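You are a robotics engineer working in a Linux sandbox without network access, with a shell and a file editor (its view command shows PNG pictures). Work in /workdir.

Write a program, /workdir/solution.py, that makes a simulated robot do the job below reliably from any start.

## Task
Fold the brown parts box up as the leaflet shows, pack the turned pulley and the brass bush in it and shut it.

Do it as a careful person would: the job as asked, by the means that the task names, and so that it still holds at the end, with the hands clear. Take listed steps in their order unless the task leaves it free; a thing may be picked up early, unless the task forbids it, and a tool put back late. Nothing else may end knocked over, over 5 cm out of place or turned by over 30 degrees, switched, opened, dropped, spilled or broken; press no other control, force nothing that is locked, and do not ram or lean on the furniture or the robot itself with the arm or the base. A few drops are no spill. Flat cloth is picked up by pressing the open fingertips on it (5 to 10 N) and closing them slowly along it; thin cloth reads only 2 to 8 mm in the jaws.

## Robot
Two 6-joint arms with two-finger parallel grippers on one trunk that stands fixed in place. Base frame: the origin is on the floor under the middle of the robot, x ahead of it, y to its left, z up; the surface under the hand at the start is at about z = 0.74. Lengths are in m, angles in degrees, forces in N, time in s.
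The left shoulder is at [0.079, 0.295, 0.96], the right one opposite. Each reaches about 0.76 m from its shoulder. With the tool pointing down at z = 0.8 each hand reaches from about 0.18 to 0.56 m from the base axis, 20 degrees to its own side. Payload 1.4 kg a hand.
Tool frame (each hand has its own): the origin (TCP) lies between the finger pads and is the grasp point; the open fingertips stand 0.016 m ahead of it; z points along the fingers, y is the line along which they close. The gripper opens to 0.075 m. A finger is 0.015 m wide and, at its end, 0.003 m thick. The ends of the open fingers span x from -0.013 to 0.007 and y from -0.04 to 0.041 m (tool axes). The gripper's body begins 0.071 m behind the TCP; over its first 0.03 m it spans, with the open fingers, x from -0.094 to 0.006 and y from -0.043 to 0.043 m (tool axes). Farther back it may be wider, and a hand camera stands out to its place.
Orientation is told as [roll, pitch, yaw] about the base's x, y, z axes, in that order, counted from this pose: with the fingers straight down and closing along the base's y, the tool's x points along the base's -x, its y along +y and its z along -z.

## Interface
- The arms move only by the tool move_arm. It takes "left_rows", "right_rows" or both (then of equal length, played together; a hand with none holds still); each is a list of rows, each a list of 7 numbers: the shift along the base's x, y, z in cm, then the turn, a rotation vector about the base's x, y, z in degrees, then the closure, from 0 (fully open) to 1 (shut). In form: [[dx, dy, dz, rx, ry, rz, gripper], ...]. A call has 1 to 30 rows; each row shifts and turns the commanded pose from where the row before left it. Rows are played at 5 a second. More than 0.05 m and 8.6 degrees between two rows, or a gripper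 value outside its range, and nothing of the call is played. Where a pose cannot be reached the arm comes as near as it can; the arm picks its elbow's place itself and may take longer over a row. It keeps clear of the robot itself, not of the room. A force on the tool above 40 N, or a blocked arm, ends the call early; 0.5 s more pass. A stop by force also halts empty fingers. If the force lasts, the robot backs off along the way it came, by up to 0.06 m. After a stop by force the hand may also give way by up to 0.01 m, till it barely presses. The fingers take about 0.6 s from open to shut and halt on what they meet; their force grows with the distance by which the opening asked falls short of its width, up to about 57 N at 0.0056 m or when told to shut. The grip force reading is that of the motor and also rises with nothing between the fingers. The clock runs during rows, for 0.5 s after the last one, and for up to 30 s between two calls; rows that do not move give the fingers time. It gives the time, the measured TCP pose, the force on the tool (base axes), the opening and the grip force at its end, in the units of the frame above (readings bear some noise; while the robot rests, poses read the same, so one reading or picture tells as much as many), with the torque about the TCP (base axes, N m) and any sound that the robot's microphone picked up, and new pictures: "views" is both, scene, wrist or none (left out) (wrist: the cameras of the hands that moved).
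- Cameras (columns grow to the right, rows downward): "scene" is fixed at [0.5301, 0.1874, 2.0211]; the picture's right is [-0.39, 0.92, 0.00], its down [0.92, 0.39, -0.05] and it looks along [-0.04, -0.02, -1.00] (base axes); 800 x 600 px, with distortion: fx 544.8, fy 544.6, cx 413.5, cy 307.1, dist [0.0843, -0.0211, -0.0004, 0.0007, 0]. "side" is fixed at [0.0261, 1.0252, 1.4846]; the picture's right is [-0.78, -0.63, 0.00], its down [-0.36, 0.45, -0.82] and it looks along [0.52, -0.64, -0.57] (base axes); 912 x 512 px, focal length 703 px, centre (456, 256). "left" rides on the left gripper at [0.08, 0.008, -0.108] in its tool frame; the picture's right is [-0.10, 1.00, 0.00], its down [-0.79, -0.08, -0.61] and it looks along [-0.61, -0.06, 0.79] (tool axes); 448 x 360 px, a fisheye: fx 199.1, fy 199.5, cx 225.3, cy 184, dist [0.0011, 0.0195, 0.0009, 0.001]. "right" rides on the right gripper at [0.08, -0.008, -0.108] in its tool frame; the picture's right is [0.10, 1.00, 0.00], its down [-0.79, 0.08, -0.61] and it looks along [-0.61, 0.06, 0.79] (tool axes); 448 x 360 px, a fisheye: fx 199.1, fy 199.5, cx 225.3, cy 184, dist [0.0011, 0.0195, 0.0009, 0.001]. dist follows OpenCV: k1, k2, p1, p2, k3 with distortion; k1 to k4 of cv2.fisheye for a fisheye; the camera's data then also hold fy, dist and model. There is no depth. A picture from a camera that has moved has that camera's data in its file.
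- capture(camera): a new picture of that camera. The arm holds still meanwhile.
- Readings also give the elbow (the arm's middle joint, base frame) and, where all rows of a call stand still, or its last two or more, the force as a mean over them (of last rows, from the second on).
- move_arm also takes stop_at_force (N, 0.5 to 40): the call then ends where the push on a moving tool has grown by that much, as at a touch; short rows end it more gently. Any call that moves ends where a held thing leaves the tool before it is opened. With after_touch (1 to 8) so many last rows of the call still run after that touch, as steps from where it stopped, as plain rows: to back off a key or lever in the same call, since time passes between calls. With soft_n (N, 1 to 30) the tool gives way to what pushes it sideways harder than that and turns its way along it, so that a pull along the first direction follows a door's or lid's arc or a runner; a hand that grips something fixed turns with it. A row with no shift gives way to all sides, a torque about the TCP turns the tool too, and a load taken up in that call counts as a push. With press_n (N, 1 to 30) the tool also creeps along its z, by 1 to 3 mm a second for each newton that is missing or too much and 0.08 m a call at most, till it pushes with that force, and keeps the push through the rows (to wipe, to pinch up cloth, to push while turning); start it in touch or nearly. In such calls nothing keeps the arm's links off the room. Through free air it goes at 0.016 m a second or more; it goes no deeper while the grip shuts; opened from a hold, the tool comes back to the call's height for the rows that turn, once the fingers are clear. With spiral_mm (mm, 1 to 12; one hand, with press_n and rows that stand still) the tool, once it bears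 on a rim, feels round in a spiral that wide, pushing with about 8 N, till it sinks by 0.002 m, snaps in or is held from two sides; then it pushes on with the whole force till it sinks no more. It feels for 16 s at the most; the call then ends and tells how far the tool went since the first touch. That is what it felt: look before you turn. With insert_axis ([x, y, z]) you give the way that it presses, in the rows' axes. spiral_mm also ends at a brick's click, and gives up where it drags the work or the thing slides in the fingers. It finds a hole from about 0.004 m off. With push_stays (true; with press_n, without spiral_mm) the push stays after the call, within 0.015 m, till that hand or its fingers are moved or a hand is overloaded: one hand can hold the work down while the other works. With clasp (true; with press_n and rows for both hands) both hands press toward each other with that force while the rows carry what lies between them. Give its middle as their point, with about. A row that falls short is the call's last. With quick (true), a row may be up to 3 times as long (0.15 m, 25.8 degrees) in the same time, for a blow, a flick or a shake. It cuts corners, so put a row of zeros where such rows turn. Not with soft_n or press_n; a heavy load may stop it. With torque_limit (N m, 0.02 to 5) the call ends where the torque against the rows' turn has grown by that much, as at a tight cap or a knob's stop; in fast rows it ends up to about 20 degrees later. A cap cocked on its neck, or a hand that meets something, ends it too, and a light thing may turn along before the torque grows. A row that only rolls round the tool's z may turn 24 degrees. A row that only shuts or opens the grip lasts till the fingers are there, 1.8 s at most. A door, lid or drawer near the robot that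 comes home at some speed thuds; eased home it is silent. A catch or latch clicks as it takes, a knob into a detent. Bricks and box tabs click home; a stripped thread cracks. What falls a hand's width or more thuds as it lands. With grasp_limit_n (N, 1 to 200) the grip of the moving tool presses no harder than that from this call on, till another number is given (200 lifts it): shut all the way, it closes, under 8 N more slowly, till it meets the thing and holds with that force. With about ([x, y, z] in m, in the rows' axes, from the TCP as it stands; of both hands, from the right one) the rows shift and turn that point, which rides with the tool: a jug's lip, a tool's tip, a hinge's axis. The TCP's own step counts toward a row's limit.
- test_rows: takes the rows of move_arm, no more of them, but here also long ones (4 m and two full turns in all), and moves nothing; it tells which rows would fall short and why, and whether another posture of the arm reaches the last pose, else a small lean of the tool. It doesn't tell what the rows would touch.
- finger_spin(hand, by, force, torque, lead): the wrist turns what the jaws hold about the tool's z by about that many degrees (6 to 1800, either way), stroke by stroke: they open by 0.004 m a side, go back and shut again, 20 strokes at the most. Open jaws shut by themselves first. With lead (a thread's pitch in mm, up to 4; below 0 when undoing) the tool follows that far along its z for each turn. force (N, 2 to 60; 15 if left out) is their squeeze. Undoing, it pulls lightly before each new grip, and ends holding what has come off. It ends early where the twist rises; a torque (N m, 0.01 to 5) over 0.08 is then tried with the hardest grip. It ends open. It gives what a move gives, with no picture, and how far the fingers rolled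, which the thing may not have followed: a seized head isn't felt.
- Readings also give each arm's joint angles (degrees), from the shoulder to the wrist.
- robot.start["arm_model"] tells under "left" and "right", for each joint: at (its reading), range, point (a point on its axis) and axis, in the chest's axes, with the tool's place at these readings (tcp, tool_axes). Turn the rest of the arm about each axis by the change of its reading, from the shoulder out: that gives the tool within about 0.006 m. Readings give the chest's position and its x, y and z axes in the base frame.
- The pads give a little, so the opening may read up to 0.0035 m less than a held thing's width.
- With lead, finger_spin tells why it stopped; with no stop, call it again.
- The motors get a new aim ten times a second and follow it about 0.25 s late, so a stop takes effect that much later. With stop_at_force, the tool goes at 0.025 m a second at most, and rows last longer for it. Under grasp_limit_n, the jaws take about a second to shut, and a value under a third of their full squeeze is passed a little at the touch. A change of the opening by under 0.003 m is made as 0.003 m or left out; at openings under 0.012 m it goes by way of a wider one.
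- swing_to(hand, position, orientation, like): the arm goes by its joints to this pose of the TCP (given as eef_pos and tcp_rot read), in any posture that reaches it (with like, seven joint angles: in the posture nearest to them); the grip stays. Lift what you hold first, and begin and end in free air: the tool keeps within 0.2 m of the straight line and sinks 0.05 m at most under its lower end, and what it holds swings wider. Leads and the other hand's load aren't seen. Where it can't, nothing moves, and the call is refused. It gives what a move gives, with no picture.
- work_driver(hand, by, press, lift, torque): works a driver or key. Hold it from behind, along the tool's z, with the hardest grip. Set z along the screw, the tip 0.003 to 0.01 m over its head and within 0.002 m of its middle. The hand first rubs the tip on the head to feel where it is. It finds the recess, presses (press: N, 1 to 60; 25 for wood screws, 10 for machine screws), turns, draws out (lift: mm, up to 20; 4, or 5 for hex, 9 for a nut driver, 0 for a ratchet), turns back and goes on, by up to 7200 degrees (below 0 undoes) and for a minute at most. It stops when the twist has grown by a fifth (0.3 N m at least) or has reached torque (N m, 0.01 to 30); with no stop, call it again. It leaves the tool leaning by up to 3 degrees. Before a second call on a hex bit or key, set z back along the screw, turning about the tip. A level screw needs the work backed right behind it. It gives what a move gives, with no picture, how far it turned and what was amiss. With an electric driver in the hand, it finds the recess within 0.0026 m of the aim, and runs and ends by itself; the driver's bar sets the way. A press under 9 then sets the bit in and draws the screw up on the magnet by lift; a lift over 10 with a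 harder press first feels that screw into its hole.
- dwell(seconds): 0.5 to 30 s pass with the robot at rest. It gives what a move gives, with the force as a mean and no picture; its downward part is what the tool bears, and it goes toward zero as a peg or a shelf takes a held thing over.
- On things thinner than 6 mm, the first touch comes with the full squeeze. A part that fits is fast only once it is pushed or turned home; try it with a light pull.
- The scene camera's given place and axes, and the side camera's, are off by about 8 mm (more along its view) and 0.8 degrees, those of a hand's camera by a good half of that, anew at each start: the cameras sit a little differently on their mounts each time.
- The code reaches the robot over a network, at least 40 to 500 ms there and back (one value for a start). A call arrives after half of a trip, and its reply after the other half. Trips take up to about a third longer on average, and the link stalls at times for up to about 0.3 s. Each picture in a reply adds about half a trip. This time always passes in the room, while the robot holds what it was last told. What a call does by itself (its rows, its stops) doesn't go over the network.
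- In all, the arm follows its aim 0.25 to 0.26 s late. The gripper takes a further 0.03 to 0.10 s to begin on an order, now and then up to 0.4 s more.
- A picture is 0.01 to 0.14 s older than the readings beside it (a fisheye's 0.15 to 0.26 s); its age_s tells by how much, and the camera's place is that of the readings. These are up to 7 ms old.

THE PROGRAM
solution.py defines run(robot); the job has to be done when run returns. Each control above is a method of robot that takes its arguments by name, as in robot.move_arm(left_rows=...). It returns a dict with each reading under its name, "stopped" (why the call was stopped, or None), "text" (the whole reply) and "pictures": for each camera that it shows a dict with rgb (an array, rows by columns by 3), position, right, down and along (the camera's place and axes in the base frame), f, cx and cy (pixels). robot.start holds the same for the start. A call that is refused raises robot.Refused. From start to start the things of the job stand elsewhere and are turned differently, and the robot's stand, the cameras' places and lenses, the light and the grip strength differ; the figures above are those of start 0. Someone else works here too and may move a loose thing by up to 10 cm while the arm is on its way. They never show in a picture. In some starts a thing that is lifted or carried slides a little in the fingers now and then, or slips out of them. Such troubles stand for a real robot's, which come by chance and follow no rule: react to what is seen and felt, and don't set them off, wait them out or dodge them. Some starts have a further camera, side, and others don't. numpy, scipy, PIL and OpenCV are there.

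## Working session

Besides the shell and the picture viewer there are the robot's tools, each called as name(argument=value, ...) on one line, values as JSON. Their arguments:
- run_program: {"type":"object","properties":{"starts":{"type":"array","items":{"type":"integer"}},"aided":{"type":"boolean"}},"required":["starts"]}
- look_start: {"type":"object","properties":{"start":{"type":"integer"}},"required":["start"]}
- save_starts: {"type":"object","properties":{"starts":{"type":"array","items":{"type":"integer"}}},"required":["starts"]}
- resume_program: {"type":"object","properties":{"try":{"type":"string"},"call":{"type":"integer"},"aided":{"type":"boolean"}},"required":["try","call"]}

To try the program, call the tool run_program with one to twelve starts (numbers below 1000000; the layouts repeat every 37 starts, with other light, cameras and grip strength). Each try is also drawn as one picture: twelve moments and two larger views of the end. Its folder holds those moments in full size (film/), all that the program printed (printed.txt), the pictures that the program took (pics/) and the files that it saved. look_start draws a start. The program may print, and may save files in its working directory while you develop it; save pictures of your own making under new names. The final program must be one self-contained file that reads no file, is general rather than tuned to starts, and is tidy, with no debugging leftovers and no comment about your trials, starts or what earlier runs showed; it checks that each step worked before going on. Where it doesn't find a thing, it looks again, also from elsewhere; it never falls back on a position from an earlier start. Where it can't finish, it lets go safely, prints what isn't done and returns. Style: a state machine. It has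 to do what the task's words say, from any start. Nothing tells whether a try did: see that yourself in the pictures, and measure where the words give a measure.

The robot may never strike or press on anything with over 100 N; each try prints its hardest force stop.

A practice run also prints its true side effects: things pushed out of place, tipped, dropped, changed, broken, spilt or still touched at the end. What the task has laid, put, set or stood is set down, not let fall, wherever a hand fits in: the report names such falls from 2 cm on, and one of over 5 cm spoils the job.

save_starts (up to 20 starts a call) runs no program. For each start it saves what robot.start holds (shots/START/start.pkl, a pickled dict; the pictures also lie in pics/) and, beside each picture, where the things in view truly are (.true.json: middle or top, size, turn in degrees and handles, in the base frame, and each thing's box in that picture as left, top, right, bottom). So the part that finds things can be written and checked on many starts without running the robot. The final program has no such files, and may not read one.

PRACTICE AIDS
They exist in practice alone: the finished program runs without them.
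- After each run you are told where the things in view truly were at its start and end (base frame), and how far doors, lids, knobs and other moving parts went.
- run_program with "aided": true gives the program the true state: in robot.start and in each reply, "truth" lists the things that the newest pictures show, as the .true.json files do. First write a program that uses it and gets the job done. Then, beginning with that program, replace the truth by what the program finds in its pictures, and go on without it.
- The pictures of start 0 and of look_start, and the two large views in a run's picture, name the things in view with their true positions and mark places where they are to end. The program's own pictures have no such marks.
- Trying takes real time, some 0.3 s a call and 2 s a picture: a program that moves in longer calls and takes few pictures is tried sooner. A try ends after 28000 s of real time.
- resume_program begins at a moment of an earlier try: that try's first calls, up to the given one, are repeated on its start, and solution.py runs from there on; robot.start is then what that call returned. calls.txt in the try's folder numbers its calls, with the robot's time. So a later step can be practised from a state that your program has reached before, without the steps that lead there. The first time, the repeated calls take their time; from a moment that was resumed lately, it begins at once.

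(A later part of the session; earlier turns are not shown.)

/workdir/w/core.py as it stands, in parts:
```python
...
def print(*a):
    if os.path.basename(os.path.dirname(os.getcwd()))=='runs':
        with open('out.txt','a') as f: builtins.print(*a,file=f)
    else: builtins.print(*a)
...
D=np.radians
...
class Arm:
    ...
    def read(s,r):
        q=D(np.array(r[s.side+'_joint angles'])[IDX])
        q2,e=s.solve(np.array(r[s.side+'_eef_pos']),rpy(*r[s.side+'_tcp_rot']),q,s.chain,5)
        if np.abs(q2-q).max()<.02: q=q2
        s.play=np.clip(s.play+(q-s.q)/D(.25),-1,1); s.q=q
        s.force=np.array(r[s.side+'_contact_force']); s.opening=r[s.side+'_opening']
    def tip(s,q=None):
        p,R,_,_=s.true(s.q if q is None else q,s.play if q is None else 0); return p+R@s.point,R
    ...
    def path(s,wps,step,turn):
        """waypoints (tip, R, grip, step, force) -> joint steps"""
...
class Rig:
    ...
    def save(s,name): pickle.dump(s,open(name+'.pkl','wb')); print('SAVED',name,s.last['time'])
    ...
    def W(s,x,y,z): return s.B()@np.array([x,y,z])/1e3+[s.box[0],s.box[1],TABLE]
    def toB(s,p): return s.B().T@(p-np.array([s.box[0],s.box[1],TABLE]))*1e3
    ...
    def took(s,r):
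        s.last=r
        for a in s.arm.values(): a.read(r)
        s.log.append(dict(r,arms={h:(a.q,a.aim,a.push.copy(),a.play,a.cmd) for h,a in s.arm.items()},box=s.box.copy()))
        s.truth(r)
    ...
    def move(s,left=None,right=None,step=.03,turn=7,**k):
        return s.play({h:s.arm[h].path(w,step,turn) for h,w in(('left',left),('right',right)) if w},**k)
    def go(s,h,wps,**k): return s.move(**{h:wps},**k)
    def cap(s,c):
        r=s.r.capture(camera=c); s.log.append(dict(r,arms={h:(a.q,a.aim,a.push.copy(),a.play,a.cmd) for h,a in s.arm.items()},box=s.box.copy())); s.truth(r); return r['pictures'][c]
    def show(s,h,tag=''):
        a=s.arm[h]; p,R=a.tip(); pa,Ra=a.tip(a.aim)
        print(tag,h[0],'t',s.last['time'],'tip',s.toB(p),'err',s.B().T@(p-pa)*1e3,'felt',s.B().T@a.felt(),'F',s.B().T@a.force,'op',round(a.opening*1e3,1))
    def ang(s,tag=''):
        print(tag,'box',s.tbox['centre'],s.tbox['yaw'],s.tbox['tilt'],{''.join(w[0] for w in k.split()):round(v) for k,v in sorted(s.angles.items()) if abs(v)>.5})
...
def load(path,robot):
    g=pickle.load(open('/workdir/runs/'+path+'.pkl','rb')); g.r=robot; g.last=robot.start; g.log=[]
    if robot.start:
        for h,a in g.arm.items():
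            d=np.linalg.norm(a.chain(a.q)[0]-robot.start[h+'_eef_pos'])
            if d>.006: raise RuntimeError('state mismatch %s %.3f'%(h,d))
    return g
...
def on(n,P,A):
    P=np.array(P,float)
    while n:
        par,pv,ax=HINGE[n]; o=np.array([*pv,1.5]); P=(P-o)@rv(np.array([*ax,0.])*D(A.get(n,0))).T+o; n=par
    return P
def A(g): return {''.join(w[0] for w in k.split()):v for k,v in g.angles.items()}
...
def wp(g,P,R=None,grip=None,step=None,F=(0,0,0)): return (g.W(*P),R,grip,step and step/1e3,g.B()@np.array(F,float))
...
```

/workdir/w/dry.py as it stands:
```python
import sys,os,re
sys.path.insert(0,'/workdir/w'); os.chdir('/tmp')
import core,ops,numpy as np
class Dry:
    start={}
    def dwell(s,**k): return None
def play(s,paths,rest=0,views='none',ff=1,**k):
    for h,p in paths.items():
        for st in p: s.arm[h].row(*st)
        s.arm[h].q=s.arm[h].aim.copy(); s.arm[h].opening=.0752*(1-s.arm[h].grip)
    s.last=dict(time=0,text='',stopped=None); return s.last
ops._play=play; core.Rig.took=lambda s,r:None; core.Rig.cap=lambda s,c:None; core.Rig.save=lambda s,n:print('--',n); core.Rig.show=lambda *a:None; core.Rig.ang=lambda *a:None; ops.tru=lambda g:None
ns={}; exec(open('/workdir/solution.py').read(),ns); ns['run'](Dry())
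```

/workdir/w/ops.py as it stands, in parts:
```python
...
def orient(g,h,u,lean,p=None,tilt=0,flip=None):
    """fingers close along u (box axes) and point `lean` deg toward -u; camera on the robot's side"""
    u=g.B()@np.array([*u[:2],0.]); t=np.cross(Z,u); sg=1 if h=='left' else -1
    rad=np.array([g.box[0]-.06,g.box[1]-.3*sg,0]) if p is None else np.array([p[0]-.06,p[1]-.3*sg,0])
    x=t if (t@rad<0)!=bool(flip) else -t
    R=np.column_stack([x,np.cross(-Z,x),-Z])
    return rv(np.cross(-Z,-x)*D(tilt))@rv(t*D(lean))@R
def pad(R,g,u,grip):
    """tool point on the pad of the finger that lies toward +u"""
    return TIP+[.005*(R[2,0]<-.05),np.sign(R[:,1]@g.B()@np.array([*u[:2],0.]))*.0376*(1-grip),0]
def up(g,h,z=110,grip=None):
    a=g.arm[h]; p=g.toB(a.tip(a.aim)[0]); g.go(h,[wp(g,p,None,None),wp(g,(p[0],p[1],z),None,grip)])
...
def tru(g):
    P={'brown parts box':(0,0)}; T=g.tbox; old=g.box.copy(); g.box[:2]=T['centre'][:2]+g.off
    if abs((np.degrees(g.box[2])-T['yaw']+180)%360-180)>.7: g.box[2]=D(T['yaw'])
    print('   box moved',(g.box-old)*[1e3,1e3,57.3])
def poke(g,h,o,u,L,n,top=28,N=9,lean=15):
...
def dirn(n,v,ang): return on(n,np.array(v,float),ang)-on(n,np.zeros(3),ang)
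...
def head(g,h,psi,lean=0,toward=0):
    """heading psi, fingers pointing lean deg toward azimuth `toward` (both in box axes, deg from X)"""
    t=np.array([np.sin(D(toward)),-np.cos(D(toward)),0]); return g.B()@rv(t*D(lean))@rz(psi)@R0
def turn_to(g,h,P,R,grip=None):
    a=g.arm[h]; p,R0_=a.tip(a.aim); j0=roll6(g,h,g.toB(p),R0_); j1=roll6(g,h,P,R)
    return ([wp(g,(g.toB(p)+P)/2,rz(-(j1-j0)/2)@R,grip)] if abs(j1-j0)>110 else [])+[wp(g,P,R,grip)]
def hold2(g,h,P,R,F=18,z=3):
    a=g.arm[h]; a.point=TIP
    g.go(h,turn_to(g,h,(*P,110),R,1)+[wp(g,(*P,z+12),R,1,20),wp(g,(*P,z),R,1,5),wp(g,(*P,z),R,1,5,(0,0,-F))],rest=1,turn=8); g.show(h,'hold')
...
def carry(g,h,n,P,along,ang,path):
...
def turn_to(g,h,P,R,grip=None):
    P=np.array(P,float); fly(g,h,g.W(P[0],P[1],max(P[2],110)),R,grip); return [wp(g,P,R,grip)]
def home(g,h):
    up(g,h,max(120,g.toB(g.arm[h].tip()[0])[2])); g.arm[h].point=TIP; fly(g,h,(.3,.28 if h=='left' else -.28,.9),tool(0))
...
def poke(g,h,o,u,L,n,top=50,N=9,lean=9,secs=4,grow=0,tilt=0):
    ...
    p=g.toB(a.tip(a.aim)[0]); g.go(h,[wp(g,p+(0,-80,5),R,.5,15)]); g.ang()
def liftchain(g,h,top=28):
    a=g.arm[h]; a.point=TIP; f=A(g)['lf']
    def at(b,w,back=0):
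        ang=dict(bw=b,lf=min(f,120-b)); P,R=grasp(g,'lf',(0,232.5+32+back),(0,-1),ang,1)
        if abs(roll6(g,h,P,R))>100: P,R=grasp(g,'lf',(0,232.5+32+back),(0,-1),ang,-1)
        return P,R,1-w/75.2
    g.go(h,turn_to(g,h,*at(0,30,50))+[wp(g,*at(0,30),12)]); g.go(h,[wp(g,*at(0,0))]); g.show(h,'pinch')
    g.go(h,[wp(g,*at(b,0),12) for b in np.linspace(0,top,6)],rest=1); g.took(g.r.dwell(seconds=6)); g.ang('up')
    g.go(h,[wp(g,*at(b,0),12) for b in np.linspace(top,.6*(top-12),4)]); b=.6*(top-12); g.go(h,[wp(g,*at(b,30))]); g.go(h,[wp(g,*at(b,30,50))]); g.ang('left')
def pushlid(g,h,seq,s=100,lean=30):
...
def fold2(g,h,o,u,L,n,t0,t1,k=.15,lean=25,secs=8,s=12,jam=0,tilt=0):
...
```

```bash
cd /workdir; python - <<'E'
s=open('/workdir/w/ops.py').read()
s=s.replace("def liftchain(g,h,top=28):","def liftchain(g,h,top=55):").replace("b=.6*(top-12); g.go","b=.6*(top-12); g.go")
open('/workdir/w/ops.py','w').write(s)
E
cat > solution.py <<'E'
import sys,os
sys.path.insert(0,'/workdir/w')
from ops import *
def run(robot):
    g=load('048_start10/wings',robot); tru(g); h='left'; o='right'
    home(g,'left'); home(g,'right'); carry(g,'right','rs',(130,0),(-1,0),dict(rs=90.5),[(.33,-.04,D(-45)),(.355,-.065,D(0))]); g.ang()
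    home(g,o); hold2(g,o,(0,152),head(g,o,0,25,90),18); tru(g)
    R=orient(g,h,(0,1),9,g.W(0,282,0)); g.go(h,turn_to(g,h,(0,292,100),R,.5))
    poke(g,h,(0,232.5),(0,1),50,'lf',top=28)
    fold2(g,h,(0,232.5),(0,1),50,'lf',9,103,lean=25); g.save('flap')
    up(g,o); R=head(g,o,0,38,90); g.go(o,turn_to(g,o,(0,-57,75),R,1)+[wp(g,(0,-57,61),R,1,5),wp(g,(0,-57,61),R,1,5,(0,2,-12))],rest=1); g.show(o)
    if not robot.start: g.angles['lid flap']=60
    liftchain(g,h); g.save('lifted')
E
python w/dry.py 2>&1 | tail -20
```

```text
-- flap
!! reach left 56.4 [ 42.2  48.8  50.6  86.9 108.4  42.4]
!! reach left 56.4 [ 42.2  48.8  50.6  86.9 108.4  42.4]
-- lifted
```

resume_program(try="048_start10", call=334, aided=true)

```text
start 10: the program ran to its end; ended at 962 s after 40 calls; force stops 0; side effects: pk box roll is still touched; picture: runs/049_start10/film.png
truly, at the start (base frame, m): brown parts box middle [0.341, 0.069, 0.741], turned -101.0 degrees; turned pulley middle [0.417, -0.137, 0.748], turned 157.0 degrees; brown parts box inside top [0.343, 0.068, 0.743], turned -101.0 degrees; brass bush middle [0.46, -0.23, 0.749], turned 157.0 degrees; brown parts box right back ear middle [0.405, -0.066, 0.741], turned to 0.0 degrees (shut 90.0, open 0.0); brown parts box right side middle [0.319, -0.05, 0.741], turned to -0.0 degrees (shut 90.0, open 0.0); brown parts box front wall middle [0.252, 0.085, 0.741], turned to -0.0 degrees (shut 90.0, open 0.0); brown parts box left side middle [0.364, 0.187, 0.741], turned to -0.0 degrees (shut 90.0, open 0.0); brown parts box wall top middle [0.22, 0.091, 0.741], turned to -0.0 degrees (shut 90.0, open 0.0); brown parts box left front ear middle [0.277, 0.203, 0.741], turned to -0.0 degrees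 (shut 90.0, open 0.0); brown parts box right lid wing middle [0.498, -0.07, 0.741], turned to 0.0 degrees (shut 90.0, open 0.0); brown parts box right front ear middle [0.233, -0.034, 0.741], turned to -0.0 degrees (shut 90.0, open 0.0); brown parts box back wall middle [0.431, 0.052, 0.741], turned to -0.0 degrees (shut 90.0, open 0.0); brown parts box inner wall middle [0.189, 0.097, 0.741], turned to -0.0 degrees (shut 90.0, open 0.0); brown parts box left back ear middle [0.45, 0.171, 0.741], turned to 0.0 degrees (shut 90.0, open 0.0); brown parts box lid middle [0.515, 0.036, 0.741], turned to -0.0 degrees (shut 90.0, open 0.0)
truly, at the end (base frame, m): brown parts box middle [0.353, -0.063, 0.741], turned -1.0 degrees; turned pulley middle [0.348, -0.365, 0.748], turned 149.0 degrees; brown parts box inside top [0.353, -0.061, 0.743], turned -1.0 degrees; brass bush middle [0.448, -0.37, 0.749], turned 133.0 degrees; brown parts box wall top middle [0.351, -0.121, 0.8], turned to 81.5 degrees (shut 90.0, open 0.0); brown parts box front wall middle [0.351, -0.125, 0.771], turned to 89.8 degrees (shut 90.0, open 0.0); brown parts box inner wall middle [0.351, -0.118, 0.772], turned to 97.7 degrees (shut 90.0, open 0.0); brown parts box lid flap middle [0.358, 0.164, 0.825], turned to 55.4 degrees (shut 90.0, open 0.0); brown parts box left side middle [0.26, -0.061, 0.771], turned to 88.9 degrees (shut 90.0, open 0.0); brown parts box right side middle [0.444, -0.065, 0.771], turned to 89.7 degrees (shut 90.0, open 0.0); brown parts box lid middle [0.357, 0.106, 0.782], turned to 0.4 degrees (shut 90.0, open 0.0); brown parts box left back ear middle [0.291, 0.0, 0.771], turned to 82.9 degrees (shut 90.0, open 0.0); brown parts box right lid wing middle [0.44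, 0.099, 0.802], turned to 99.3 degrees (shut 90.0, open 0.0); brown parts box right back ear middle [0.416, -0.004, 0.771], turned to 85.3 degrees (shut 90.0, open 0.0); brown parts box left lid wing middle [0.27, 0.103, 0.802], turned to 90.8 degrees (shut 90.0, open 0.0); brown parts box back wall middle [0.355, 0.026, 0.752], turned to 20.3 degrees (shut 90.0, open 0.0)
truly, parts that move: brown parts box right back ear turns from 90 (shut) to 0 (open) degrees: 0 at the start, 0 to 86.7 on the way, 85.3 at the end; brown parts box right side turns from 90 (shut) to 0 (open) degrees: -0 at the start, -0 to 90.5 on the way, 89.7 at the end; brown parts box front wall turns from 90 (shut) to 0 (open) degrees: -0 at the start, -0 to 90.4 on the way, 89.8 at the end; brown parts box left side turns from 90 (shut) to 0 (open) degrees: -0 at the start, -0 to 90.6 on the way, 88.9 at the end; brown parts box wall top turns from 90 (shut) to 0 (open) degrees: -0 at the start, -0 to 81.5 on the way, 81.5 at the end; brown parts box left front ear turns from 90 (shut) to 0 (open) degrees: -0 at the start, -0 to -0 on the way, -0 at the end; brown parts box right lid wing turns from 90 (shut) to 0 (open) degrees: 0 at the start, 0 to 166.8 on the way, 99.3 at the end; brown parts box right front ear turns from 90 (shut) to 0 (open) degrees: -0 at the start, -0 to -0 on the way, -0 at the end
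```

```bash
cd /workdir; w/oo | cut -c1-160 | grep -v '\^\^' | sed 's/lbe:8., //; s/rbe:8., //'
```

```text
== runs/049_start10
 box moved [0. 0. 0.]
carry r t 875.5 tip [92.2 -0.9 38.8] err [ 1.1 -0.9 -1.2] felt [0. 0.2 2.2] op 2.2
 box moved [ 0.6 3. -2. ]
 [0.353, -0.066] -2.0 0 {llw:91, rlw:99, }
hold r t 896.3 tip [ -1.5 146.8 -1.3] err [-1.5 -5.2 -4.3] felt [ 0.1 -0.6 -15.8] op 0.0
 box moved [0. 0. 0.]
bite l t 901.7 tip [ -1.7 279.2 0.4] err [-1.7 -3.3 0.4] felt [ 0.1 -8. -3.2] op 38.6
lift 11 r 47 lead 0.3 l t 903.4 tip [ -1. 278.5 8.6] err [-1. -2.5 -3.5] felt [ 0. -7.4 1. ] op 38.6
 [0.353, -0.066] -2.0 0 {llw:91, lf:10, rlw:99, }
lift 18 r 47 lead 0.6 l t 904.9 tip [ -0.7 277.1 14.9] err [-0.7 -1.6 -4.2] felt [-0.1 -6.7 1. ] op 38.6
 [0.353, -0.066] -2.0 0 {llw:91, lf:17, rlw:99, }
lift 25 r 47 lead 0.8 l t 906.1 tip [ -0.9 275.5 19.8] err [-0.9 -1.1 -3.6] felt [-0. -6.2 0.2] op 38.6
 [0.353, -0.066] -2.0 0 {llw:91, lf:23, rlw:99, }
lift 27 r 48 lead 0.9 l t 907.2 tip [ -0.6 274.8 21.7] err [-0.6 -1.9 -1.7] felt [ 0. -6.3 -0.4] op 38.6
 [0.353, -0.066] -2.0 0 {llw:91, lf:25, rlw:99, }
held [0.353, -0.066] -2.0 0 {llw:91, lf:26, rlw:99, }
poked [0.353, -0.066] -2.0 0 {llw:91, lf:10, rlw:99, }
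z 1.7 mid 36.1 r 42.5 l t 919.1 tip [ -1.7 268.7 23.7] err [-1.7 0.1 -2.6] felt [-0.2 -4.4 -1.9] op 38.4
fold 94.5 l t 921.6 tip [ -0.6 228.3 41. ] err [-0.6 1.1 1. ] felt [ 0.1 -3.5 -0.7] op 38.4
folded from 96.0 [0.353, -0.066] -2.0 0 {llw:91, lf:55, rlw:99, }
SAVED flap 933.6
 r t 941.0 tip [ -2.2 -57.1 60.6] err [-2.2 -0.1 -0.4] felt [ 0.1 1.2 -10.9] op 0.0
pinch l t 945.2 tip [ -2.3 251.5 28.4] err [-2.3 0.7 0.6] felt [-0. 0.1 -0.2] op 2.2
!! reach left 17.5 [ 40.1 43.8 58.2 86.9 105.9 37.3]
up [0.353, -0.065] -2.0 0 {bw:46, llw:91, l:12, lf:52, rlw:99, }
!! reach left 17.5 [ 40.1 43.8 58.2 86.9 105.9 37.3]
left [0.353, -0.063] -1.0 0 {bw:20, llw:91, lf:55, rlw:99, }
SAVED lifted 962.1
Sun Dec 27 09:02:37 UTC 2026
flap:call 363 933.6 s move_arm
lifted:call 374 962.1 s move_arm
```

```bash
cd /workdir; cat > solution.py <<'E'
import sys,os
sys.path.insert(0,'/workdir/w')
from ops import *
def run(robot):
    g=load('049_start10/lifted',robot); h='left'; o='right'; a=g.arm[h]; tru(g); u=np.array([0,1.,0]); lean=33
    up(g,h,150); R=orient(g,h,u,lean,g.W(0,100,0)); a.point=pad(R,g,u,.5); g.go(h,turn_to(g,h,(0,270,140),R,.5)+[wp(g,(0,255,35),R,.5,15)])
    f=u*np.sin(D(lean))+Z*np.cos(D(lean))
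    def at(b,l,F,s=75):
        ang=dict(bw=b,l=l); E=on('l',(0,232.5,0),ang); d=dirn('l',u,ang); P=E-(112.9-s)*(f if b+l<90-lean else d); P[2]=max(P[2],2)
        return wp(g,P,R,.5,14,dirn('l',Z,ang)*F-d*np.interp(b,[30,70],[2,0]))
    for part in ([(b,0,.7) for b in (18,18,30,40,50,60,70,80,88)],[(88,l,1.5) for l in (10,20,30,40)],[(89,48,1.5),(89,55,1.5)]):
        g.go(h,[at(*x) for x in part],rest=1); g.show(h,str(part[-1])); g.ang()
    g.save('half')
    Ro=head(g,o,0,38,90)
    def fl(l,lf,F,gap=0): ang=dict(bw=89,l=l,lf=lf); return wp(g,on('lf',(0,232.5+32,-gap),ang),Ro,1,14,dirn('lf',Z,ang)*F)
    g.go(o,[wp(g,(0,-57,61),Ro,1),wp(g,(0,-110,85),Ro,1),wp(g,(0,-105,135),Ro,1),fl(55,55,0,12),fl(55,55,0)]); tru(g); g.ang()
    for part in ([(55,65,1),(55,75,2),(55,85,3)],[(55,95,3.5),(55,105,4),(55,114,4)],[(59,114,4),(63,113,4)],[(67,111,4),(71,107,4)]):
        g.move(**{o:[fl(*x) for x in part],h:[at(89,x[0],1.5) for x in part]},rest=1); g.show(o,str(part[-1])); g.ang()
    g.move(**{o:[fl(71,100,1),fl(71,95,0,15),wp(g,(0,-150,120),Ro,1)],h:[at(89,71,1.5)]}); g.ang('out')
    g.go(h,[at(90,80,3),at(90,90,5),at(90,90,9)],rest=2); g.show(h); g.ang()
    g.took(g.r.dwell(seconds=8)); g.ang(); up(g,h,130); g.ang(); g.took(g.r.dwell(seconds=20)); g.ang(); g.save('shut')
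    g.go(h,[wp(g,(-60,40,170),head(g,h,0,0),0)],rest=3); g.cap('left')
E
python w/dry.py 2>&1 | tail -20
```

```text
-- half
-- shut
```

resume_program(try="049_start10", call=374, aided=true)

```text
start 10: the program crashed; ended at 989 s after 13 calls; force stops 1, the hardest at 40 N; side effects: pk box lid is still touched; pk box flap is still touched; picture: runs/050_start10/film.png
truly, at the start (base frame, m): brown parts box middle [0.341, 0.069, 0.741], turned -101.0 degrees; turned pulley middle [0.417, -0.137, 0.748], turned 157.0 degrees; brown parts box inside top [0.343, 0.068, 0.743], turned -101.0 degrees; brass bush middle [0.46, -0.23, 0.749], turned 157.0 degrees; brown parts box right back ear middle [0.405, -0.066, 0.741], turned to 0.0 degrees (shut 90.0, open 0.0); brown parts box right side middle [0.319, -0.05, 0.741], turned to -0.0 degrees (shut 90.0, open 0.0); brown parts box front wall middle [0.252, 0.085, 0.741], turned to -0.0 degrees (shut 90.0, open 0.0); brown parts box left side middle [0.364, 0.187, 0.741], turned to -0.0 degrees (shut 90.0, open 0.0); brown parts box wall top middle [0.22, 0.091, 0.741], turned to -0.0 degrees (shut 90.0, open 0.0); brown parts box left front ear middle [0.277, 0.203, 0.741], turned to -0.0 degrees (shut 90.0, open 0.0); brown parts box right lid wing middle [0.498, -0.07, 0.741], turned to 0.0 degrees (shut 90.0, open 0.0); brown parts box right front ear middle [0.233, -0.034, 0.741], turned to -0.0 degrees (shut 90.0, open 0.0); brown parts box back wall middle [0.431, 0.052, 0.741], turned to -0.0 degrees (shut 90.0, open 0.0); brown parts box inner wall middle [0.189, 0.097, 0.741], turned to -0.0 degrees (shut 90.0, open 0.0); brown parts box left back ear middle [0.45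, 0.171, 0.741], turned to 0.0 degrees (shut 90.0, open 0.0); brown parts box lid middle [0.515, 0.036, 0.741], turned to -0.0 degrees (shut 90.0, open 0.0)
truly, at the end (base frame, m): brown parts box middle [0.349, -0.083, 0.741], turned 0.0 degrees; turned pulley middle [0.348, -0.365, 0.748], turned 149.0 degrees; brown parts box inside top [0.349, -0.081, 0.743], turned 0.0 degrees; brass bush middle [0.448, -0.37, 0.749], turned 133.0 degrees; brown parts box lid flap middle [0.348, -0.122, 0.813], turned to -119.9 degrees (shut 90.0, open 0.0); brown parts box lid middle [0.349, -0.076, 0.795], turned to 96.1 degrees (shut 90.0, open 0.0); brown parts box wall top middle [0.348, -0.141, 0.8], turned to 81.6 degrees (shut 90.0, open 0.0); brown parts box inner wall middle [0.348, -0.137, 0.772], turned to 97.6 degrees (shut 90.0, open 0.0); brown parts box front wall middle [0.348, -0.145, 0.771], turned to 89.6 degrees (shut 90.0, open 0.0); brown parts box back wall middle [0.349, -0.02, 0.771], turned to 88.4 degrees (shut 90.0, open 0.0); brown parts box right lid wing middle [0.432, -0.078, 0.774], turned to 99.1 degrees (shut 90.0, open 0.0); brown parts box left lid wing middle [0.262, -0.077, 0.774], turned to 90.5 degrees (shut 90.0, open 0.0); brown parts box left side middle [0.257, -0.082, 0.771], turned to 90.0 degrees (shut 90.0, open 0.0); brown parts box right side middle [0.44, -0.083, 0.771], turned to 90.0 degrees (shut 90.0, open 0.0); brown parts box left back ear middle [0.287, -0.024, 0.77], turned to 89.5 degrees (shut 90.0, open 0.0); brown parts box right back ear middle [0.411, -0.025, 0.77], turned to 89.5 degrees (shut 90.0, open 0.0)
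truly, parts that move: brown parts box right back ear turns from 90 (shut) to 0 (open) degrees: 0 at the start, 0 to 90.1 on the way, 89.5 at the end; brown parts box right side turns from 90 (shut) to 0 (open) degrees: -0 at the start, -0 to 90.5 on the way, 90 at the end; brown parts box front wall turns from 90 (shut) to 0 (open) degrees: -0 at the start, -0 to 90.4 on the way, 89.6 at the end; brown parts box left side turns from 90 (shut) to 0 (open) degrees: -0 at the start, -0 to 90.5 on the way, 90 at the end; brown parts box wall top turns from 90 (shut) to 0 (open) degrees: -0 at the start, -0 to 81.7 on the way, 81.6 at the end; brown parts box left front ear turns from 90 (shut) to 0 (open) degrees: -0 at the start, -0 to -0 on the way, -0 at the end; brown parts box right lid wing turns from 90 (shut) to 0 (open) degrees: 0 at the start, 0 to 99.4 on the way, 99.1 at the end; brown parts box right front ear turns from 90 (shut) to 0 (open) degrees: -0 at the start, -0 to -0 on the way, -0 at the end
Traceback (most recent call last):
  File "solution.py", line 20, in run
    g.go(h,[at(90,80,3),at(90,90,5),at(90,90,9)],rest=2); g.show(h); g.ang()
    ~~~~^^^^^^^^^^^^^^^^^^^^^^^^^^^^^^^^^^^^^^^^^^^^^^^^
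  File "/workdir/w/core.py", line 142, in go
    def go(s,h,wps,**k): return s.move(**{h:wps},**k)
                                ~~~~~~^^^^^^^^^^^^^^^
  File "/workdir/w/core.py", line 141, in move
    return s.play({h:s.arm[h].path(w,step,turn) for h,w in(('left',left),('right',right)) if w},**k)
           ~~~~~~^^^^^^^^^^^^^^^^^^^^^^^^^^^^^^^^^^^^^^^^^^^^^^^^^^^^^^^^^^^^^^^^^^^^^^^^^^^^^^^^^^^
  File "/workdir/w/ops.py", line 80, in play
    r=_play(s,paths,*a,**k)
  File "/workdir/w/core.py", line 128, in play
    raise RuntimeError('stopped')
RuntimeError: stopped
```

```bash
cd /workdir; w/oo | cut -c1-160 | grep -v '\^\^' | sed 's/lbe:8., //; s/rbe:8., //'
```

```text
== runs/050_start10
 box moved [0. 3. 1.]
(88, 0, 0.7) l t 972.6 tip [ 2.1 74.6 134.3] err [ 2.1 7. -0.2] felt [-0.4 -2.5 -0.8] op 37.5
 [0.353, -0.063] -1.0 0 {bw:81, llw:91, l:4, rlw:99, }
(88, 40, 1.5) l t 974.3 tip [ 0.9 28.3 124.6] err [0.9 9.7 5. ] felt [-0.1 -4.5 -3.8] op 37.5
 [0.353, -0.063] -1.0 0 {bw:90, lbe:90, llw:91, l:25, lf:-53, rbe:90, rlw:99, }
(89, 55, 1.5) l t 975.5 tip [ 0.5 17.5 119.3] err [ 0.5 14.8 14.4] felt [ 0.4 -6.9 -6.6] op 39.2
 [0.353, -0.063] -1.0 0 {bw:90, lbe:90, llw:91, l:34, lf:-62, rbe:90, rlw:99, }
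SAVED half 975.5
 box moved [ 0. -16. 0.]
 [0.353, -0.079] -1.0 0 {bw:90, lbe:90, llw:91, l:32, lf:-62, rbe:90, rlw:99, }
(55, 85, 3) r t 980.3 tip [ -1.6 -48.2 100.5] err [-1.6 2.7 -2.3] felt [ 0. 0.9 -0.4] op 0.0
 [0.352, -0.098] -1.0 0 {bw:90, lbe:90, llw:91, l:31, lf:-62, rbe:90, rlw:99, }
(55, 114, 4) r t 981.8 tip [ 1.6 -31.3 97.1] err [1.6 5.6 2.1] felt [-0.1 0.4 2. ] op 0.0
 [0.352, -0.098] -1.0 0 {bw:90, lbe:90, llw:91, l:31, lf:-62, rbe:90, rlw:99, }
(63, 113, 4) r t 983.1 tip [ -0.8 -30.5 85.7] err [-0.8 11. 4.9] felt [ 0.3 -0.7 2.2] op 0.0
 [0.354, -0.103] 0.0 0 {bw:90, lbe:90, llw:91, l:31, lf:-62, rbe:90, rlw:99, }
(71, 107, 4) r t 984.5 tip [ -1.1 -34.4 72.9] err [-1.1 12.3 6.6] felt [-0. -0.7 1.6] op 0.0
 [0.354, -0.106] 0.0 0 {bw:90, lbe:90, llw:91, l:32, lf:-64, rbe:90, rlw:99, }
out [0.355, -0.106] 0.0 0 {bw:90, lbe:90, llw:91, l:32, lf:-64, rbe:90, rlw:99, }
 >> 988.7 [stopped in row 5 (left hand):the force on the tool passed its limit at 40 N (the readings are from after the stop); the commanded pose is now the mea
STOP stopped in row 5 (left hand):the force on the tool passed its limit at 40 N (the readings are from after the stop); the commanded pose is now the measured 
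 File "/workdir/w/core.py", line 141, in move
 return s.play({h:s.arm[h].path(w,step,turn) for h,w in((left,left),(right,right)) if w},**k)
 File "/workdir/w/ops.py", line 80, in play
 r=_play(s,paths,*a,**k)
 File "/workdir/w/core.py", line 128, in play
 raise RuntimeError(stopped)
RuntimeError:stopped
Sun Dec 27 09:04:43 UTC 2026
half:call 380 975.5 s move_arm
```

```bash
cd /workdir
sed -i "s/lean=33/lean=38/; s/a.point=pad(R,g,u,.5); g.go(h,turn_to(g,h,(0,270,140),R,.5)+\[wp(g,(0,255,35),R,.5,15)\])/a.point=TIP; g.go(h,turn_to(g,h,(0,270,140),R,1)+[wp(g,(0,245,42),R,1,15)])/; s/s=75/s=92/; s/return wp(g,P,R,.5,14,/return wp(g,P-dirn('l',Z,ang)*2,R,1,14,/" solution.py; python w/dry.py; python - <<'E'
import pickle,numpy as np
s=pickle.load(open('/workdir/shots/10/start.pkl','rb')); print(s['arm_model']['left']['range'],s['arm_model']['right']['range'])
E
```

```text
-- half
-- shut
[[-148.0, 173.0], [-88.0, 118.0], [0.0, 0.0], [2.0, 175.0], [-88.0, 88.0], [2.0, 178.0], [-118.0, 118.0]] [[-148.0, 173.0], [-88.0, 118.0], [0.0, 0.0], [2.0, 175.0], [-88.0, 88.0], [2.0, 178.0], [-118.0, 118.0]]
```

resume_program(try="049_start10", call=374, aided=true)

```text
start 10: the program ran to its end; ended at 1023 s after 18 calls; force stops 0; side effects: pk box flap is still touched; picture: runs/051_start10/film.png
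truly, at the start (base frame, m): brown parts box middle [0.341, 0.069, 0.741], turned -101.0 degrees; turned pulley middle [0.417, -0.137, 0.748], turned 157.0 degrees; brown parts box inside top [0.343, 0.068, 0.743], turned -101.0 degrees; brass bush middle [0.46, -0.23, 0.749], turned 157.0 degrees; brown parts box right back ear middle [0.405, -0.066, 0.741], turned to 0.0 degrees (shut 90.0, open 0.0); brown parts box right side middle [0.319, -0.05, 0.741], turned to -0.0 degrees (shut 90.0, open 0.0); brown parts box front wall middle [0.252, 0.085, 0.741], turned to -0.0 degrees (shut 90.0, open 0.0); brown parts box left side middle [0.364, 0.187, 0.741], turned to -0.0 degrees (shut 90.0, open 0.0); brown parts box wall top middle [0.22, 0.091, 0.741], turned to -0.0 degrees (shut 90.0, open 0.0); brown parts box left front ear middle [0.277, 0.203, 0.741], turned to -0.0 degrees (shut 90.0, open 0.0); brown parts box right lid wing middle [0.498, -0.07, 0.741], turned to 0.0 degrees (shut 90.0, open 0.0); brown parts box right front ear middle [0.233, -0.034, 0.741], turned to -0.0 degrees (shut 90.0, open 0.0); brown parts box back wall middle [0.431, 0.052, 0.741], turned to -0.0 degrees (shut 90.0, open 0.0); brown parts box inner wall middle [0.189, 0.097, 0.741], turned to -0.0 degrees (shut 90.0, open 0.0); brown parts box left back ear middle [0.45, 0.171, 0.741], turned to 0.0 degrees (shut 90.0, open 0.0); brown parts box lid middle [0.515, 0.036, 0.741], turned to -0.0 degrees (shut 90.0, open 0.0)
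truly, at the end (base frame, m): brown parts box middle [0.348, -0.029, 0.741], turned -1.0 degrees; turned pulley middle [0.348, -0.365, 0.748], turned 149.0 degrees; brown parts box inside top [0.348, -0.027, 0.743], turned -1.0 degrees; brass bush middle [0.448, -0.37, 0.749], turned 133.0 degrees; brown parts box lid flap middle [0.349, 0.011, 0.912], turned to 28.0 degrees (shut 90.0, open 0.0); brown parts box left lid wing middle [0.263, 0.029, 0.838], turned to 90.8 degrees (shut 90.0, open 0.0); brown parts box lid middle [0.35, 0.048, 0.842], turned to 54.8 degrees (shut 90.0, open 0.0); brown parts box wall top middle [0.347, -0.087, 0.8], turned to 81.6 degrees (shut 90.0, open 0.0); brown parts box left side middle [0.256, -0.027, 0.771], turned to 89.1 degrees (shut 90.0, open 0.0); brown parts box left back ear middle [0.287, 0.032, 0.771], turned to 86.9 degrees (shut 90.0, open 0.0); brown parts box front wall middle [0.347, -0.091, 0.771], turned to 89.6 degrees (shut 90.0, open 0.0); brown parts box right lid wing middle [0.433, 0.025, 0.838], turned to 99.1 degrees (shut 90.0, open 0.0); brown parts box inner wall middle [0.347, -0.084, 0.772], turned to 97.6 degrees (shut 90.0, open 0.0); brown parts box back wall middle [0.35, 0.05, 0.765], turned to 54.5 degrees (shut 90.0, open 0.0); brown parts box right back ear middle [0.412, 0.029, 0.771], turned to 87.3 degrees (shut 90.0, open 0.0); brown parts box right side middle [0.44, -0.031, 0.771], turned to 89.7 degrees (shut 90.0, open 0.0)
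truly, parts that move: brown parts box right back ear turns from 90 (shut) to 0 (open) degrees: 0 at the start, 0 to 90 on the way, 87.3 at the end; brown parts box right side turns from 90 (shut) to 0 (open) degrees: -0 at the start, -0 to 89.7 on the way, 89.7 at the end; brown parts box front wall turns from 90 (shut) to 0 (open) degrees: -0 at the start, -0 to 90.4 on the way, 89.6 at the end; brown parts box left side turns from 90 (shut) to 0 (open) degrees: -0 at the start, -0 to 89.1 on the way, 89.1 at the end; brown parts box wall top turns from 90 (shut) to 0 (open) degrees: -0 at the start, -0 to 81.6 on the way, 81.6 at the end; brown parts box left front ear turns from 90 (shut) to 0 (open) degrees: -0 at the start, -0 to 90.1 on the way, 89.6 at the end; brown parts box right lid wing turns from 90 (shut) to 0 (open) degrees: 0 at the start, 0 to 99.3 on the way, 99.1 at the end; brown parts box right front ear turns from 90 (shut) to 0 (open) degrees: -0 at the start, -0 to -0 on the way, -0 at the end
```

```bash
cd /workdir; w/oo | cut -c1-160 | grep -v '\^\^' | sed 's/lbe:8., //; s/rbe:8., //'
```

```text
== runs/051_start10
 box moved [0. 3. 1.]
(88, 0, 0.7) l t 972.2 tip [ 0.2 72.3 150.5] err [ 0.2 2.1 -0.9] felt [-0. -1. 0.3] op 0.0
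 [0.353, -0.063] -1.0 0 {bw:81, llw:91, l:8, lf:55, rlw:99, }
(88, 40, 1.5) l t 974.7 tip [ -2.6 14.2 133.2] err [-2.6 4.6 -1. ] felt [ 0.1 -1.8 -0.9] op 0.0
 [0.353, -0.063] -1.0 0 {bw:90, lbe:90, llw:91, l:32, lf:55, rlw:99, }
(89, 55, 1.5) l t 976.2 tip [ -2.8 -5.4 115.4] err [-2.7 4.5 -1.1] felt [ 0.1 -1.3 -1.1] op 0.0
 [0.353, -0.063] -1.0 0 {bw:90, lbe:90, llw:91, l:50, lf:55, rlw:99, }
SAVED half 976.2
 box moved [ 1. -6. 0.]
 [0.354, -0.069] -1.0 0 {bw:90, lbe:90, llw:91, l:48, lf:69, rbe:90, rlw:99, }
(55, 85, 3) r t 980.7 tip [ -2.6 -51.8 101.6] err [-2.6 -0.8 -1.2] felt [ 0.3 1.5 -0.6] op 0.0
 [0.355, -0.063] -1.0 0 {bw:90, lbe:90, llw:91, l:55, lf:78, rbe:90, rlw:99, }
(55, 114, 4) r t 982.2 tip [ -2.8 -38.7 93.9] err [-2.8 -1.8 -1.1] felt [ 0.3 3.8 -0.2] op 0.0
 [0.355, -0.06] -2.0 0 {bw:90, lbe:90, llw:91, l:56, lf:98, rbe:90, rlw:99, }
(63, 113, 4) r t 983.5 tip [ -1.8 -39. 81.6] err [-1.8 2.5 0.7] felt [0.4 2.2 1.8] op 0.0
 [0.357, -0.054] -2.0 0 {bw:90, lbe:90, llw:91, l:63, lf:92, rbe:90, rlw:99, }
(71, 107, 4) r t 984.8 tip [ -2.6 -38.4 79.1] err [-2.6 8.4 12.8] felt [ 0.6 3.4 -3. ] op 0.0
 [0.357, -0.053] -2.0 0 {bw:90, lbe:90, llw:91, l:64, lf:91, rbe:90, rlw:99, }
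out [0.357, -0.056] -2.0 0 {bw:90, lbe:90, llw:91, l:71, lf:56, rbe:90, rlw:99, }
 l t 988.9 tip [ -1.2 -23.5 63.9] err [-1.2 7. 0.8] felt [ 0. -1.2 -8.7] op 0.0
 [0.357, -0.056] -2.0 0 {bw:90, lbe:90, llw:91, l:87, lf:11, rbe:90, rlw:99, }
 [0.357, -0.056] -2.0 0 {bw:90, lbe:90, llw:91, l:87, lf:10, rbe:90, rlw:99, }
 [0.359, -0.075] 0.0 0 {bw:83, llw:91, l:59, lf:26, rbe:90, rlw:99, }
 [0.359, -0.074] 0.0 0 {bw:82, llw:91, l:58, lf:27, rbe:90, rlw:99, }
SAVED shut 1020.1
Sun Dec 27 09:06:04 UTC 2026
half:call 380 976.2 s move_arm
shut:call 390 1020.1 s dwell
```

```bash
cd /workdir; cat > solution.py <<'E'
import sys,os
sys.path.insert(0,'/workdir/w')
from ops import *
def run(robot):
    g=load('051_start10/half',robot); h='left'; o='right'; a=g.arm[h]; u=np.array([0,1.,0]); lean=38
    R=orient(g,h,u,lean,g.W(0,100,0)); Ro=head(g,o,0,38,90)
    def at(b,l,F,s=92):
        ang=dict(bw=b,l=l); d=dirn('l',u,ang); return wp(g,on('l',(0,119.6+s,-2),ang),R,1,14,dirn('l',Z,ang)*F)
    g.go(o,[wp(g,(0,-57,61),Ro,1),wp(g,(0,-62,66),Ro,1),wp(g,(0,-160,70),Ro,1)]); tru(g)
    g.go(h,[at(90,l,1.5) for l in (60,70,80)],rest=1); g.ang(); g.took(g.r.dwell(seconds=8))
    g.go(h,[at(90,l,0) for l in (70,60,50)]+[wp(g,(0,90,160),R,1)]); g.ang('ready'); tru(g); g.save('ready')
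    R=head(g,h,0,15,-90); g.go(h,[wp(g,(0,110,70),R,1),wp(g,(0,90,6),R,1,20),wp(g,(0,67,4),R,1,8),wp(g,(0,67,0),R,1,5),wp(g,(0,67,0),R,1,5,(0,0,-15))],rest=1); g.show(h); g.ang()
    B=A(g); l0=B['l']+B['bw']-89; f0=B['lf']
    def fl(l,lf,F,gap=0): ang=dict(bw=89,l=l,lf=lf); return wp(g,on('lf',(0,232.5+32,-1.5-gap),ang),Ro,1,14,dirn('lf',Z,ang)*F)
    g.go(o,[wp(g,(0,-130,160),Ro,1),fl(l0,f0,0,20),fl(l0,f0,0)]); g.ang()
    for part in ([(55,65,1),(55,75,2),(55,85,3)],[(55,95,3.5),(55,105,4),(55,114,4)],[(59,114,4),(63,113,4)],[(67,111,4),(72,107,4)]):
        g.go(o,[fl(*x) for x in part],rest=1); g.show(o,str(part[-1])); g.ang()
    g.go(o,[fl(72,100,1),fl(71,92,0,8),wp(g,(0,-80,115),Ro,1)]); g.ang('out'); g.save('tucked')
    g.go(h,[wp(g,(0,67,2),R,1),wp(g,(0,130,60),R,1)])
    def top(l,F,gap=0): return wp(g,on('l',(0,119.6+95,-1.5-gap),dict(bw=90,l=l)),Ro,1,8,(0,0,-F))
    g.go(o,[top(70,0,20),top(72,0),top(80,2),top(90,4),top(90,9)],rest=2); g.show(o); g.ang()
    g.took(g.r.dwell(seconds=8)); g.ang(); up(g,o,130); g.ang(); g.took(g.r.dwell(seconds=20)); g.ang(); g.save('shut')
    g.go(h,[wp(g,(-30,60,170),head(g,h,0,0),0)],rest=3); g.cap('left')
E
python w/dry.py 2>&1 | tail -20
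```

```text
-- ready
-- tucked
-- shut
```

resume_program(try="051_start10", call=380, aided=true)

```text
start 10: the program ran to its end; ended at 1049 s after 18 calls; force stops 0; side effects: none; picture: runs/052_start10/film.png
truly, at the start (base frame, m): brown parts box middle [0.341, 0.069, 0.741], turned -101.0 degrees; turned pulley middle [0.417, -0.137, 0.748], turned 157.0 degrees; brown parts box inside top [0.343, 0.068, 0.743], turned -101.0 degrees; brass bush middle [0.46, -0.23, 0.749], turned 157.0 degrees; brown parts box right back ear middle [0.405, -0.066, 0.741], turned to 0.0 degrees (shut 90.0, open 0.0); brown parts box right side middle [0.319, -0.05, 0.741], turned to -0.0 degrees (shut 90.0, open 0.0); brown parts box front wall middle [0.252, 0.085, 0.741], turned to -0.0 degrees (shut 90.0, open 0.0); brown parts box left side middle [0.364, 0.187, 0.741], turned to -0.0 degrees (shut 90.0, open 0.0); brown parts box wall top middle [0.22, 0.091, 0.741], turned to -0.0 degrees (shut 90.0, open 0.0); brown parts box left front ear middle [0.277, 0.203, 0.741], turned to -0.0 degrees (shut 90.0, open 0.0); brown parts box right lid wing middle [0.498, -0.07, 0.741], turned to 0.0 degrees (shut 90.0, open 0.0); brown parts box right front ear middle [0.233, -0.034, 0.741], turned to -0.0 degrees (shut 90.0, open 0.0); brown parts box back wall middle [0.431, 0.052, 0.741], turned to -0.0 degrees (shut 90.0, open 0.0); brown parts box inner wall middle [0.189, 0.097, 0.741], turned to -0.0 degrees (shut 90.0, open 0.0); brown parts box left back ear middle [0.45, 0.171, 0.741], turned to 0.0 degrees (shut 90.0, open 0.0); brown parts box lid middle [0.515, 0.036, 0.741], turned to -0.0 degrees (shut 90.0, open 0.0)
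truly, at the end (base frame, m): brown parts box middle [0.35, -0.153, 0.741], turned 1.0 degrees; turned pulley middle [0.348, -0.365, 0.748], turned 149.0 degrees; brown parts box inside top [0.35, -0.151, 0.743], turned 1.0 degrees; brass bush middle [0.448, -0.37, 0.749], turned 133.0 degrees; brown parts box lid flap middle [0.349, -0.087, 0.91], turned to 55.9 degrees (shut 90.0, open 0.0); brown parts box lid middle [0.348, -0.06, 0.843], turned to 45.4 degrees (shut 90.0, open 0.0); brown parts box right lid wing middle [0.432, -0.079, 0.843], turned to 99.2 degrees (shut 90.0, open 0.0); brown parts box wall top middle [0.352, -0.212, 0.8], turned to 81.6 degrees (shut 90.0, open 0.0); brown parts box left lid wing middle [0.262, -0.083, 0.843], turned to 90.9 degrees (shut 90.0, open 0.0); brown parts box inner wall middle [0.352, -0.208, 0.772], turned to 97.6 degrees (shut 90.0, open 0.0); brown parts box right back ear middle [0.411, -0.092, 0.771], turned to 87.0 degrees (shut 90.0, open 0.0); brown parts box back wall middle [0.349, -0.073, 0.764], turned to 50.4 degrees (shut 90.0, open 0.0); brown parts box front wall middle [0.352, -0.215, 0.771], turned to 89.6 degrees (shut 90.0, open 0.0); brown parts box left back ear middle [0.286, -0.095, 0.771], turned to 86.3 degrees (shut 90.0, open 0.0); brown parts box right side middle [0.442, -0.151, 0.771], turned to 89.7 degrees (shut 90.0, open 0.0); brown parts box left side middle [0.258, -0.155, 0.771], turned to 88.9 degrees (shut 90.0, open 0.0)
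truly, parts that move: brown parts box right back ear turns from 90 (shut) to 0 (open) degrees: 0 at the start, 0 to 90 on the way, 87 at the end; brown parts box right side turns from 90 (shut) to 0 (open) degrees: -0 at the start, -0 to 89.7 on the way, 89.7 at the end; brown parts box front wall turns from 90 (shut) to 0 (open) degrees: -0 at the start, -0 to 90.4 on the way, 89.6 at the end; brown parts box left side turns from 90 (shut) to 0 (open) degrees: -0 at the start, -0 to 88.9 on the way, 88.9 at the end; brown parts box wall top turns from 90 (shut) to 0 (open) degrees: -0 at the start, -0 to 81.6 on the way, 81.6 at the end; brown parts box left front ear turns from 90 (shut) to 0 (open) degrees: -0 at the start, -0 to 90.1 on the way, 89.6 at the end; brown parts box right lid wing turns from 90 (shut) to 0 (open) degrees: 0 at the start, 0 to 99.3 on the way, 99.2 at the end; brown parts box right front ear turns from 90 (shut) to 0 (open) degrees: -0 at the start, -0 to -0 on the way, -0 at the end
```

```bash
cd /workdir; w/oo | cut -c1-160 | grep -v '\^\^' | sed 's/lbe:[89]., //; s/rbe:[89]., //'
```

```text
== runs/052_start10
 box moved [ 1. -5. -1.]
 [0.355, -0.073] -2.0 0 {bw:90, llw:91, l:77, lf:55, rlw:99, }
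ready [0.357, -0.092] -1.0 0 {bw:50, llw:91, l:45, lf:55, rlw:99, }
 box moved [ 3. -24. 1.]
SAVED ready 991.9
 l t 996.0 tip [-4.2 74.6 -1.9] err [-4.2 7.6 -1.9] felt [ -0.1 -0.3 -14.2] op 0.0
 [0.356, -0.121] -4.0 0 {bw:55, llw:91, l:48, lf:55, rlw:99, }
 [0.356, -0.121] -4.0 0 {bw:55, llw:91, l:48, lf:55, rlw:99, }
(55, 85, 3) r t 1002.5 tip [ -3.9 -47. 102.1] err [-3.9 5.1 -1.7] felt [-0. -0.4 -0. ] op 0.0
 [0.356, -0.127] -4.0 0 {bw:52, llw:91, l:46, lf:56, rlw:99, }
(55, 114, 4) r t 1004.0 tip [ -0.3 -32.7 96.6] err [-0.3 5.8 1.3] felt [-0.3 0.2 1.4] op 0.0
 [0.356, -0.127] -4.0 0 {bw:52, llw:91, l:46, lf:56, rlw:99, }
(63, 113, 4) r t 1005.3 tip [ -1.2 -32.9 84.9] err [-1.2 10.1 3.9] felt [ 0.1 -0.5 2.2] op 0.0
 [0.356, -0.127] -4.0 0 {bw:52, llw:91, l:46, lf:56, rlw:99, }
(72, 107, 4) r t 1006.5 tip [ -2.3 -35.9 70.6] err [-2.3 12.5 6.1] felt [ 0.1 -0.7 1.5] op 0.0
 [0.356, -0.127] -4.0 0 {bw:52, llw:91, l:46, lf:56, rlw:99, }
out [0.356, -0.127] -4.0 0 {bw:52, llw:91, l:46, lf:56, rlw:99, }
SAVED tucked 1008.0
 r t 1014.8 tip [ -7.1 -48.4 40.1] err [ -7.1 -14.9 -22.5] felt [-0.1 -0.5 -1.4] op 0.0
 [0.356, -0.127] -4.0 0 {bw:50, llw:91, l:46, lf:56, rlw:99, }
 [0.356, -0.127] -4.0 0 {bw:50, llw:91, l:46, lf:56, rlw:99, }
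 [0.356, -0.127] -4.0 0 {bw:50, llw:91, l:46, lf:56, rlw:99, }
 [0.356, -0.127] -4.0 0 {bw:50, llw:91, l:46, lf:56, rlw:99, }
SAVED shut 1046.0
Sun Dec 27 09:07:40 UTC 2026
ready:call 384 991.9 s move_arm
tucked:call 391 1008.0 s move_arm
shut:call 396 1046.0 s dwell
```

```bash
cd /workdir; python - <<'E'
s=open('solution.py').read()
a=s.index("    g.go(h,[at(90,l,1.5) for l in (60"); b=s.index("    for part in ([(55,65")
s=s[:a]+'''    g.go(h,[at(90,l,1.5) for l in (58,60)],rest=1); g.ang(); tru(g)
    def fl(l,lf,F,gap=0): ang=dict(bw=89,l=l,lf=lf); return wp(g,on('lf',(0,232.5+32,-1.5-gap),ang),Ro,1,14,dirn('lf',Z,ang)*F)
    g.go(o,[wp(g,(0,-130,140),Ro,1),fl(55,55,0,20),fl(55,55,0),fl(55,68,1)],rest=1); g.show(o); g.ang()
    p=g.toB(a.tip(a.aim)[0]); g.go(h,[wp(g,p+(0,15,25),R,1)]); g.ang('left off')
    R=head(g,h,0,17,-90); g.go(h,[wp(g,(0,100,125),R,1),wp(g,(0,85,6),R,1,20),wp(g,(0,66,3),R,1,8),wp(g,(0,66,0),R,1,5),wp(g,(0,66,0),R,1,5,(0,0,-15))],rest=1); g.show(h); g.ang(); g.save('stop')
'''+s[b:].replace("(55,65,1),","")
open('solution.py','w').write(s)
E
python w/dry.py 2>&1 | tail -20
```

```text
-- stop
-- tucked
-- shut
```

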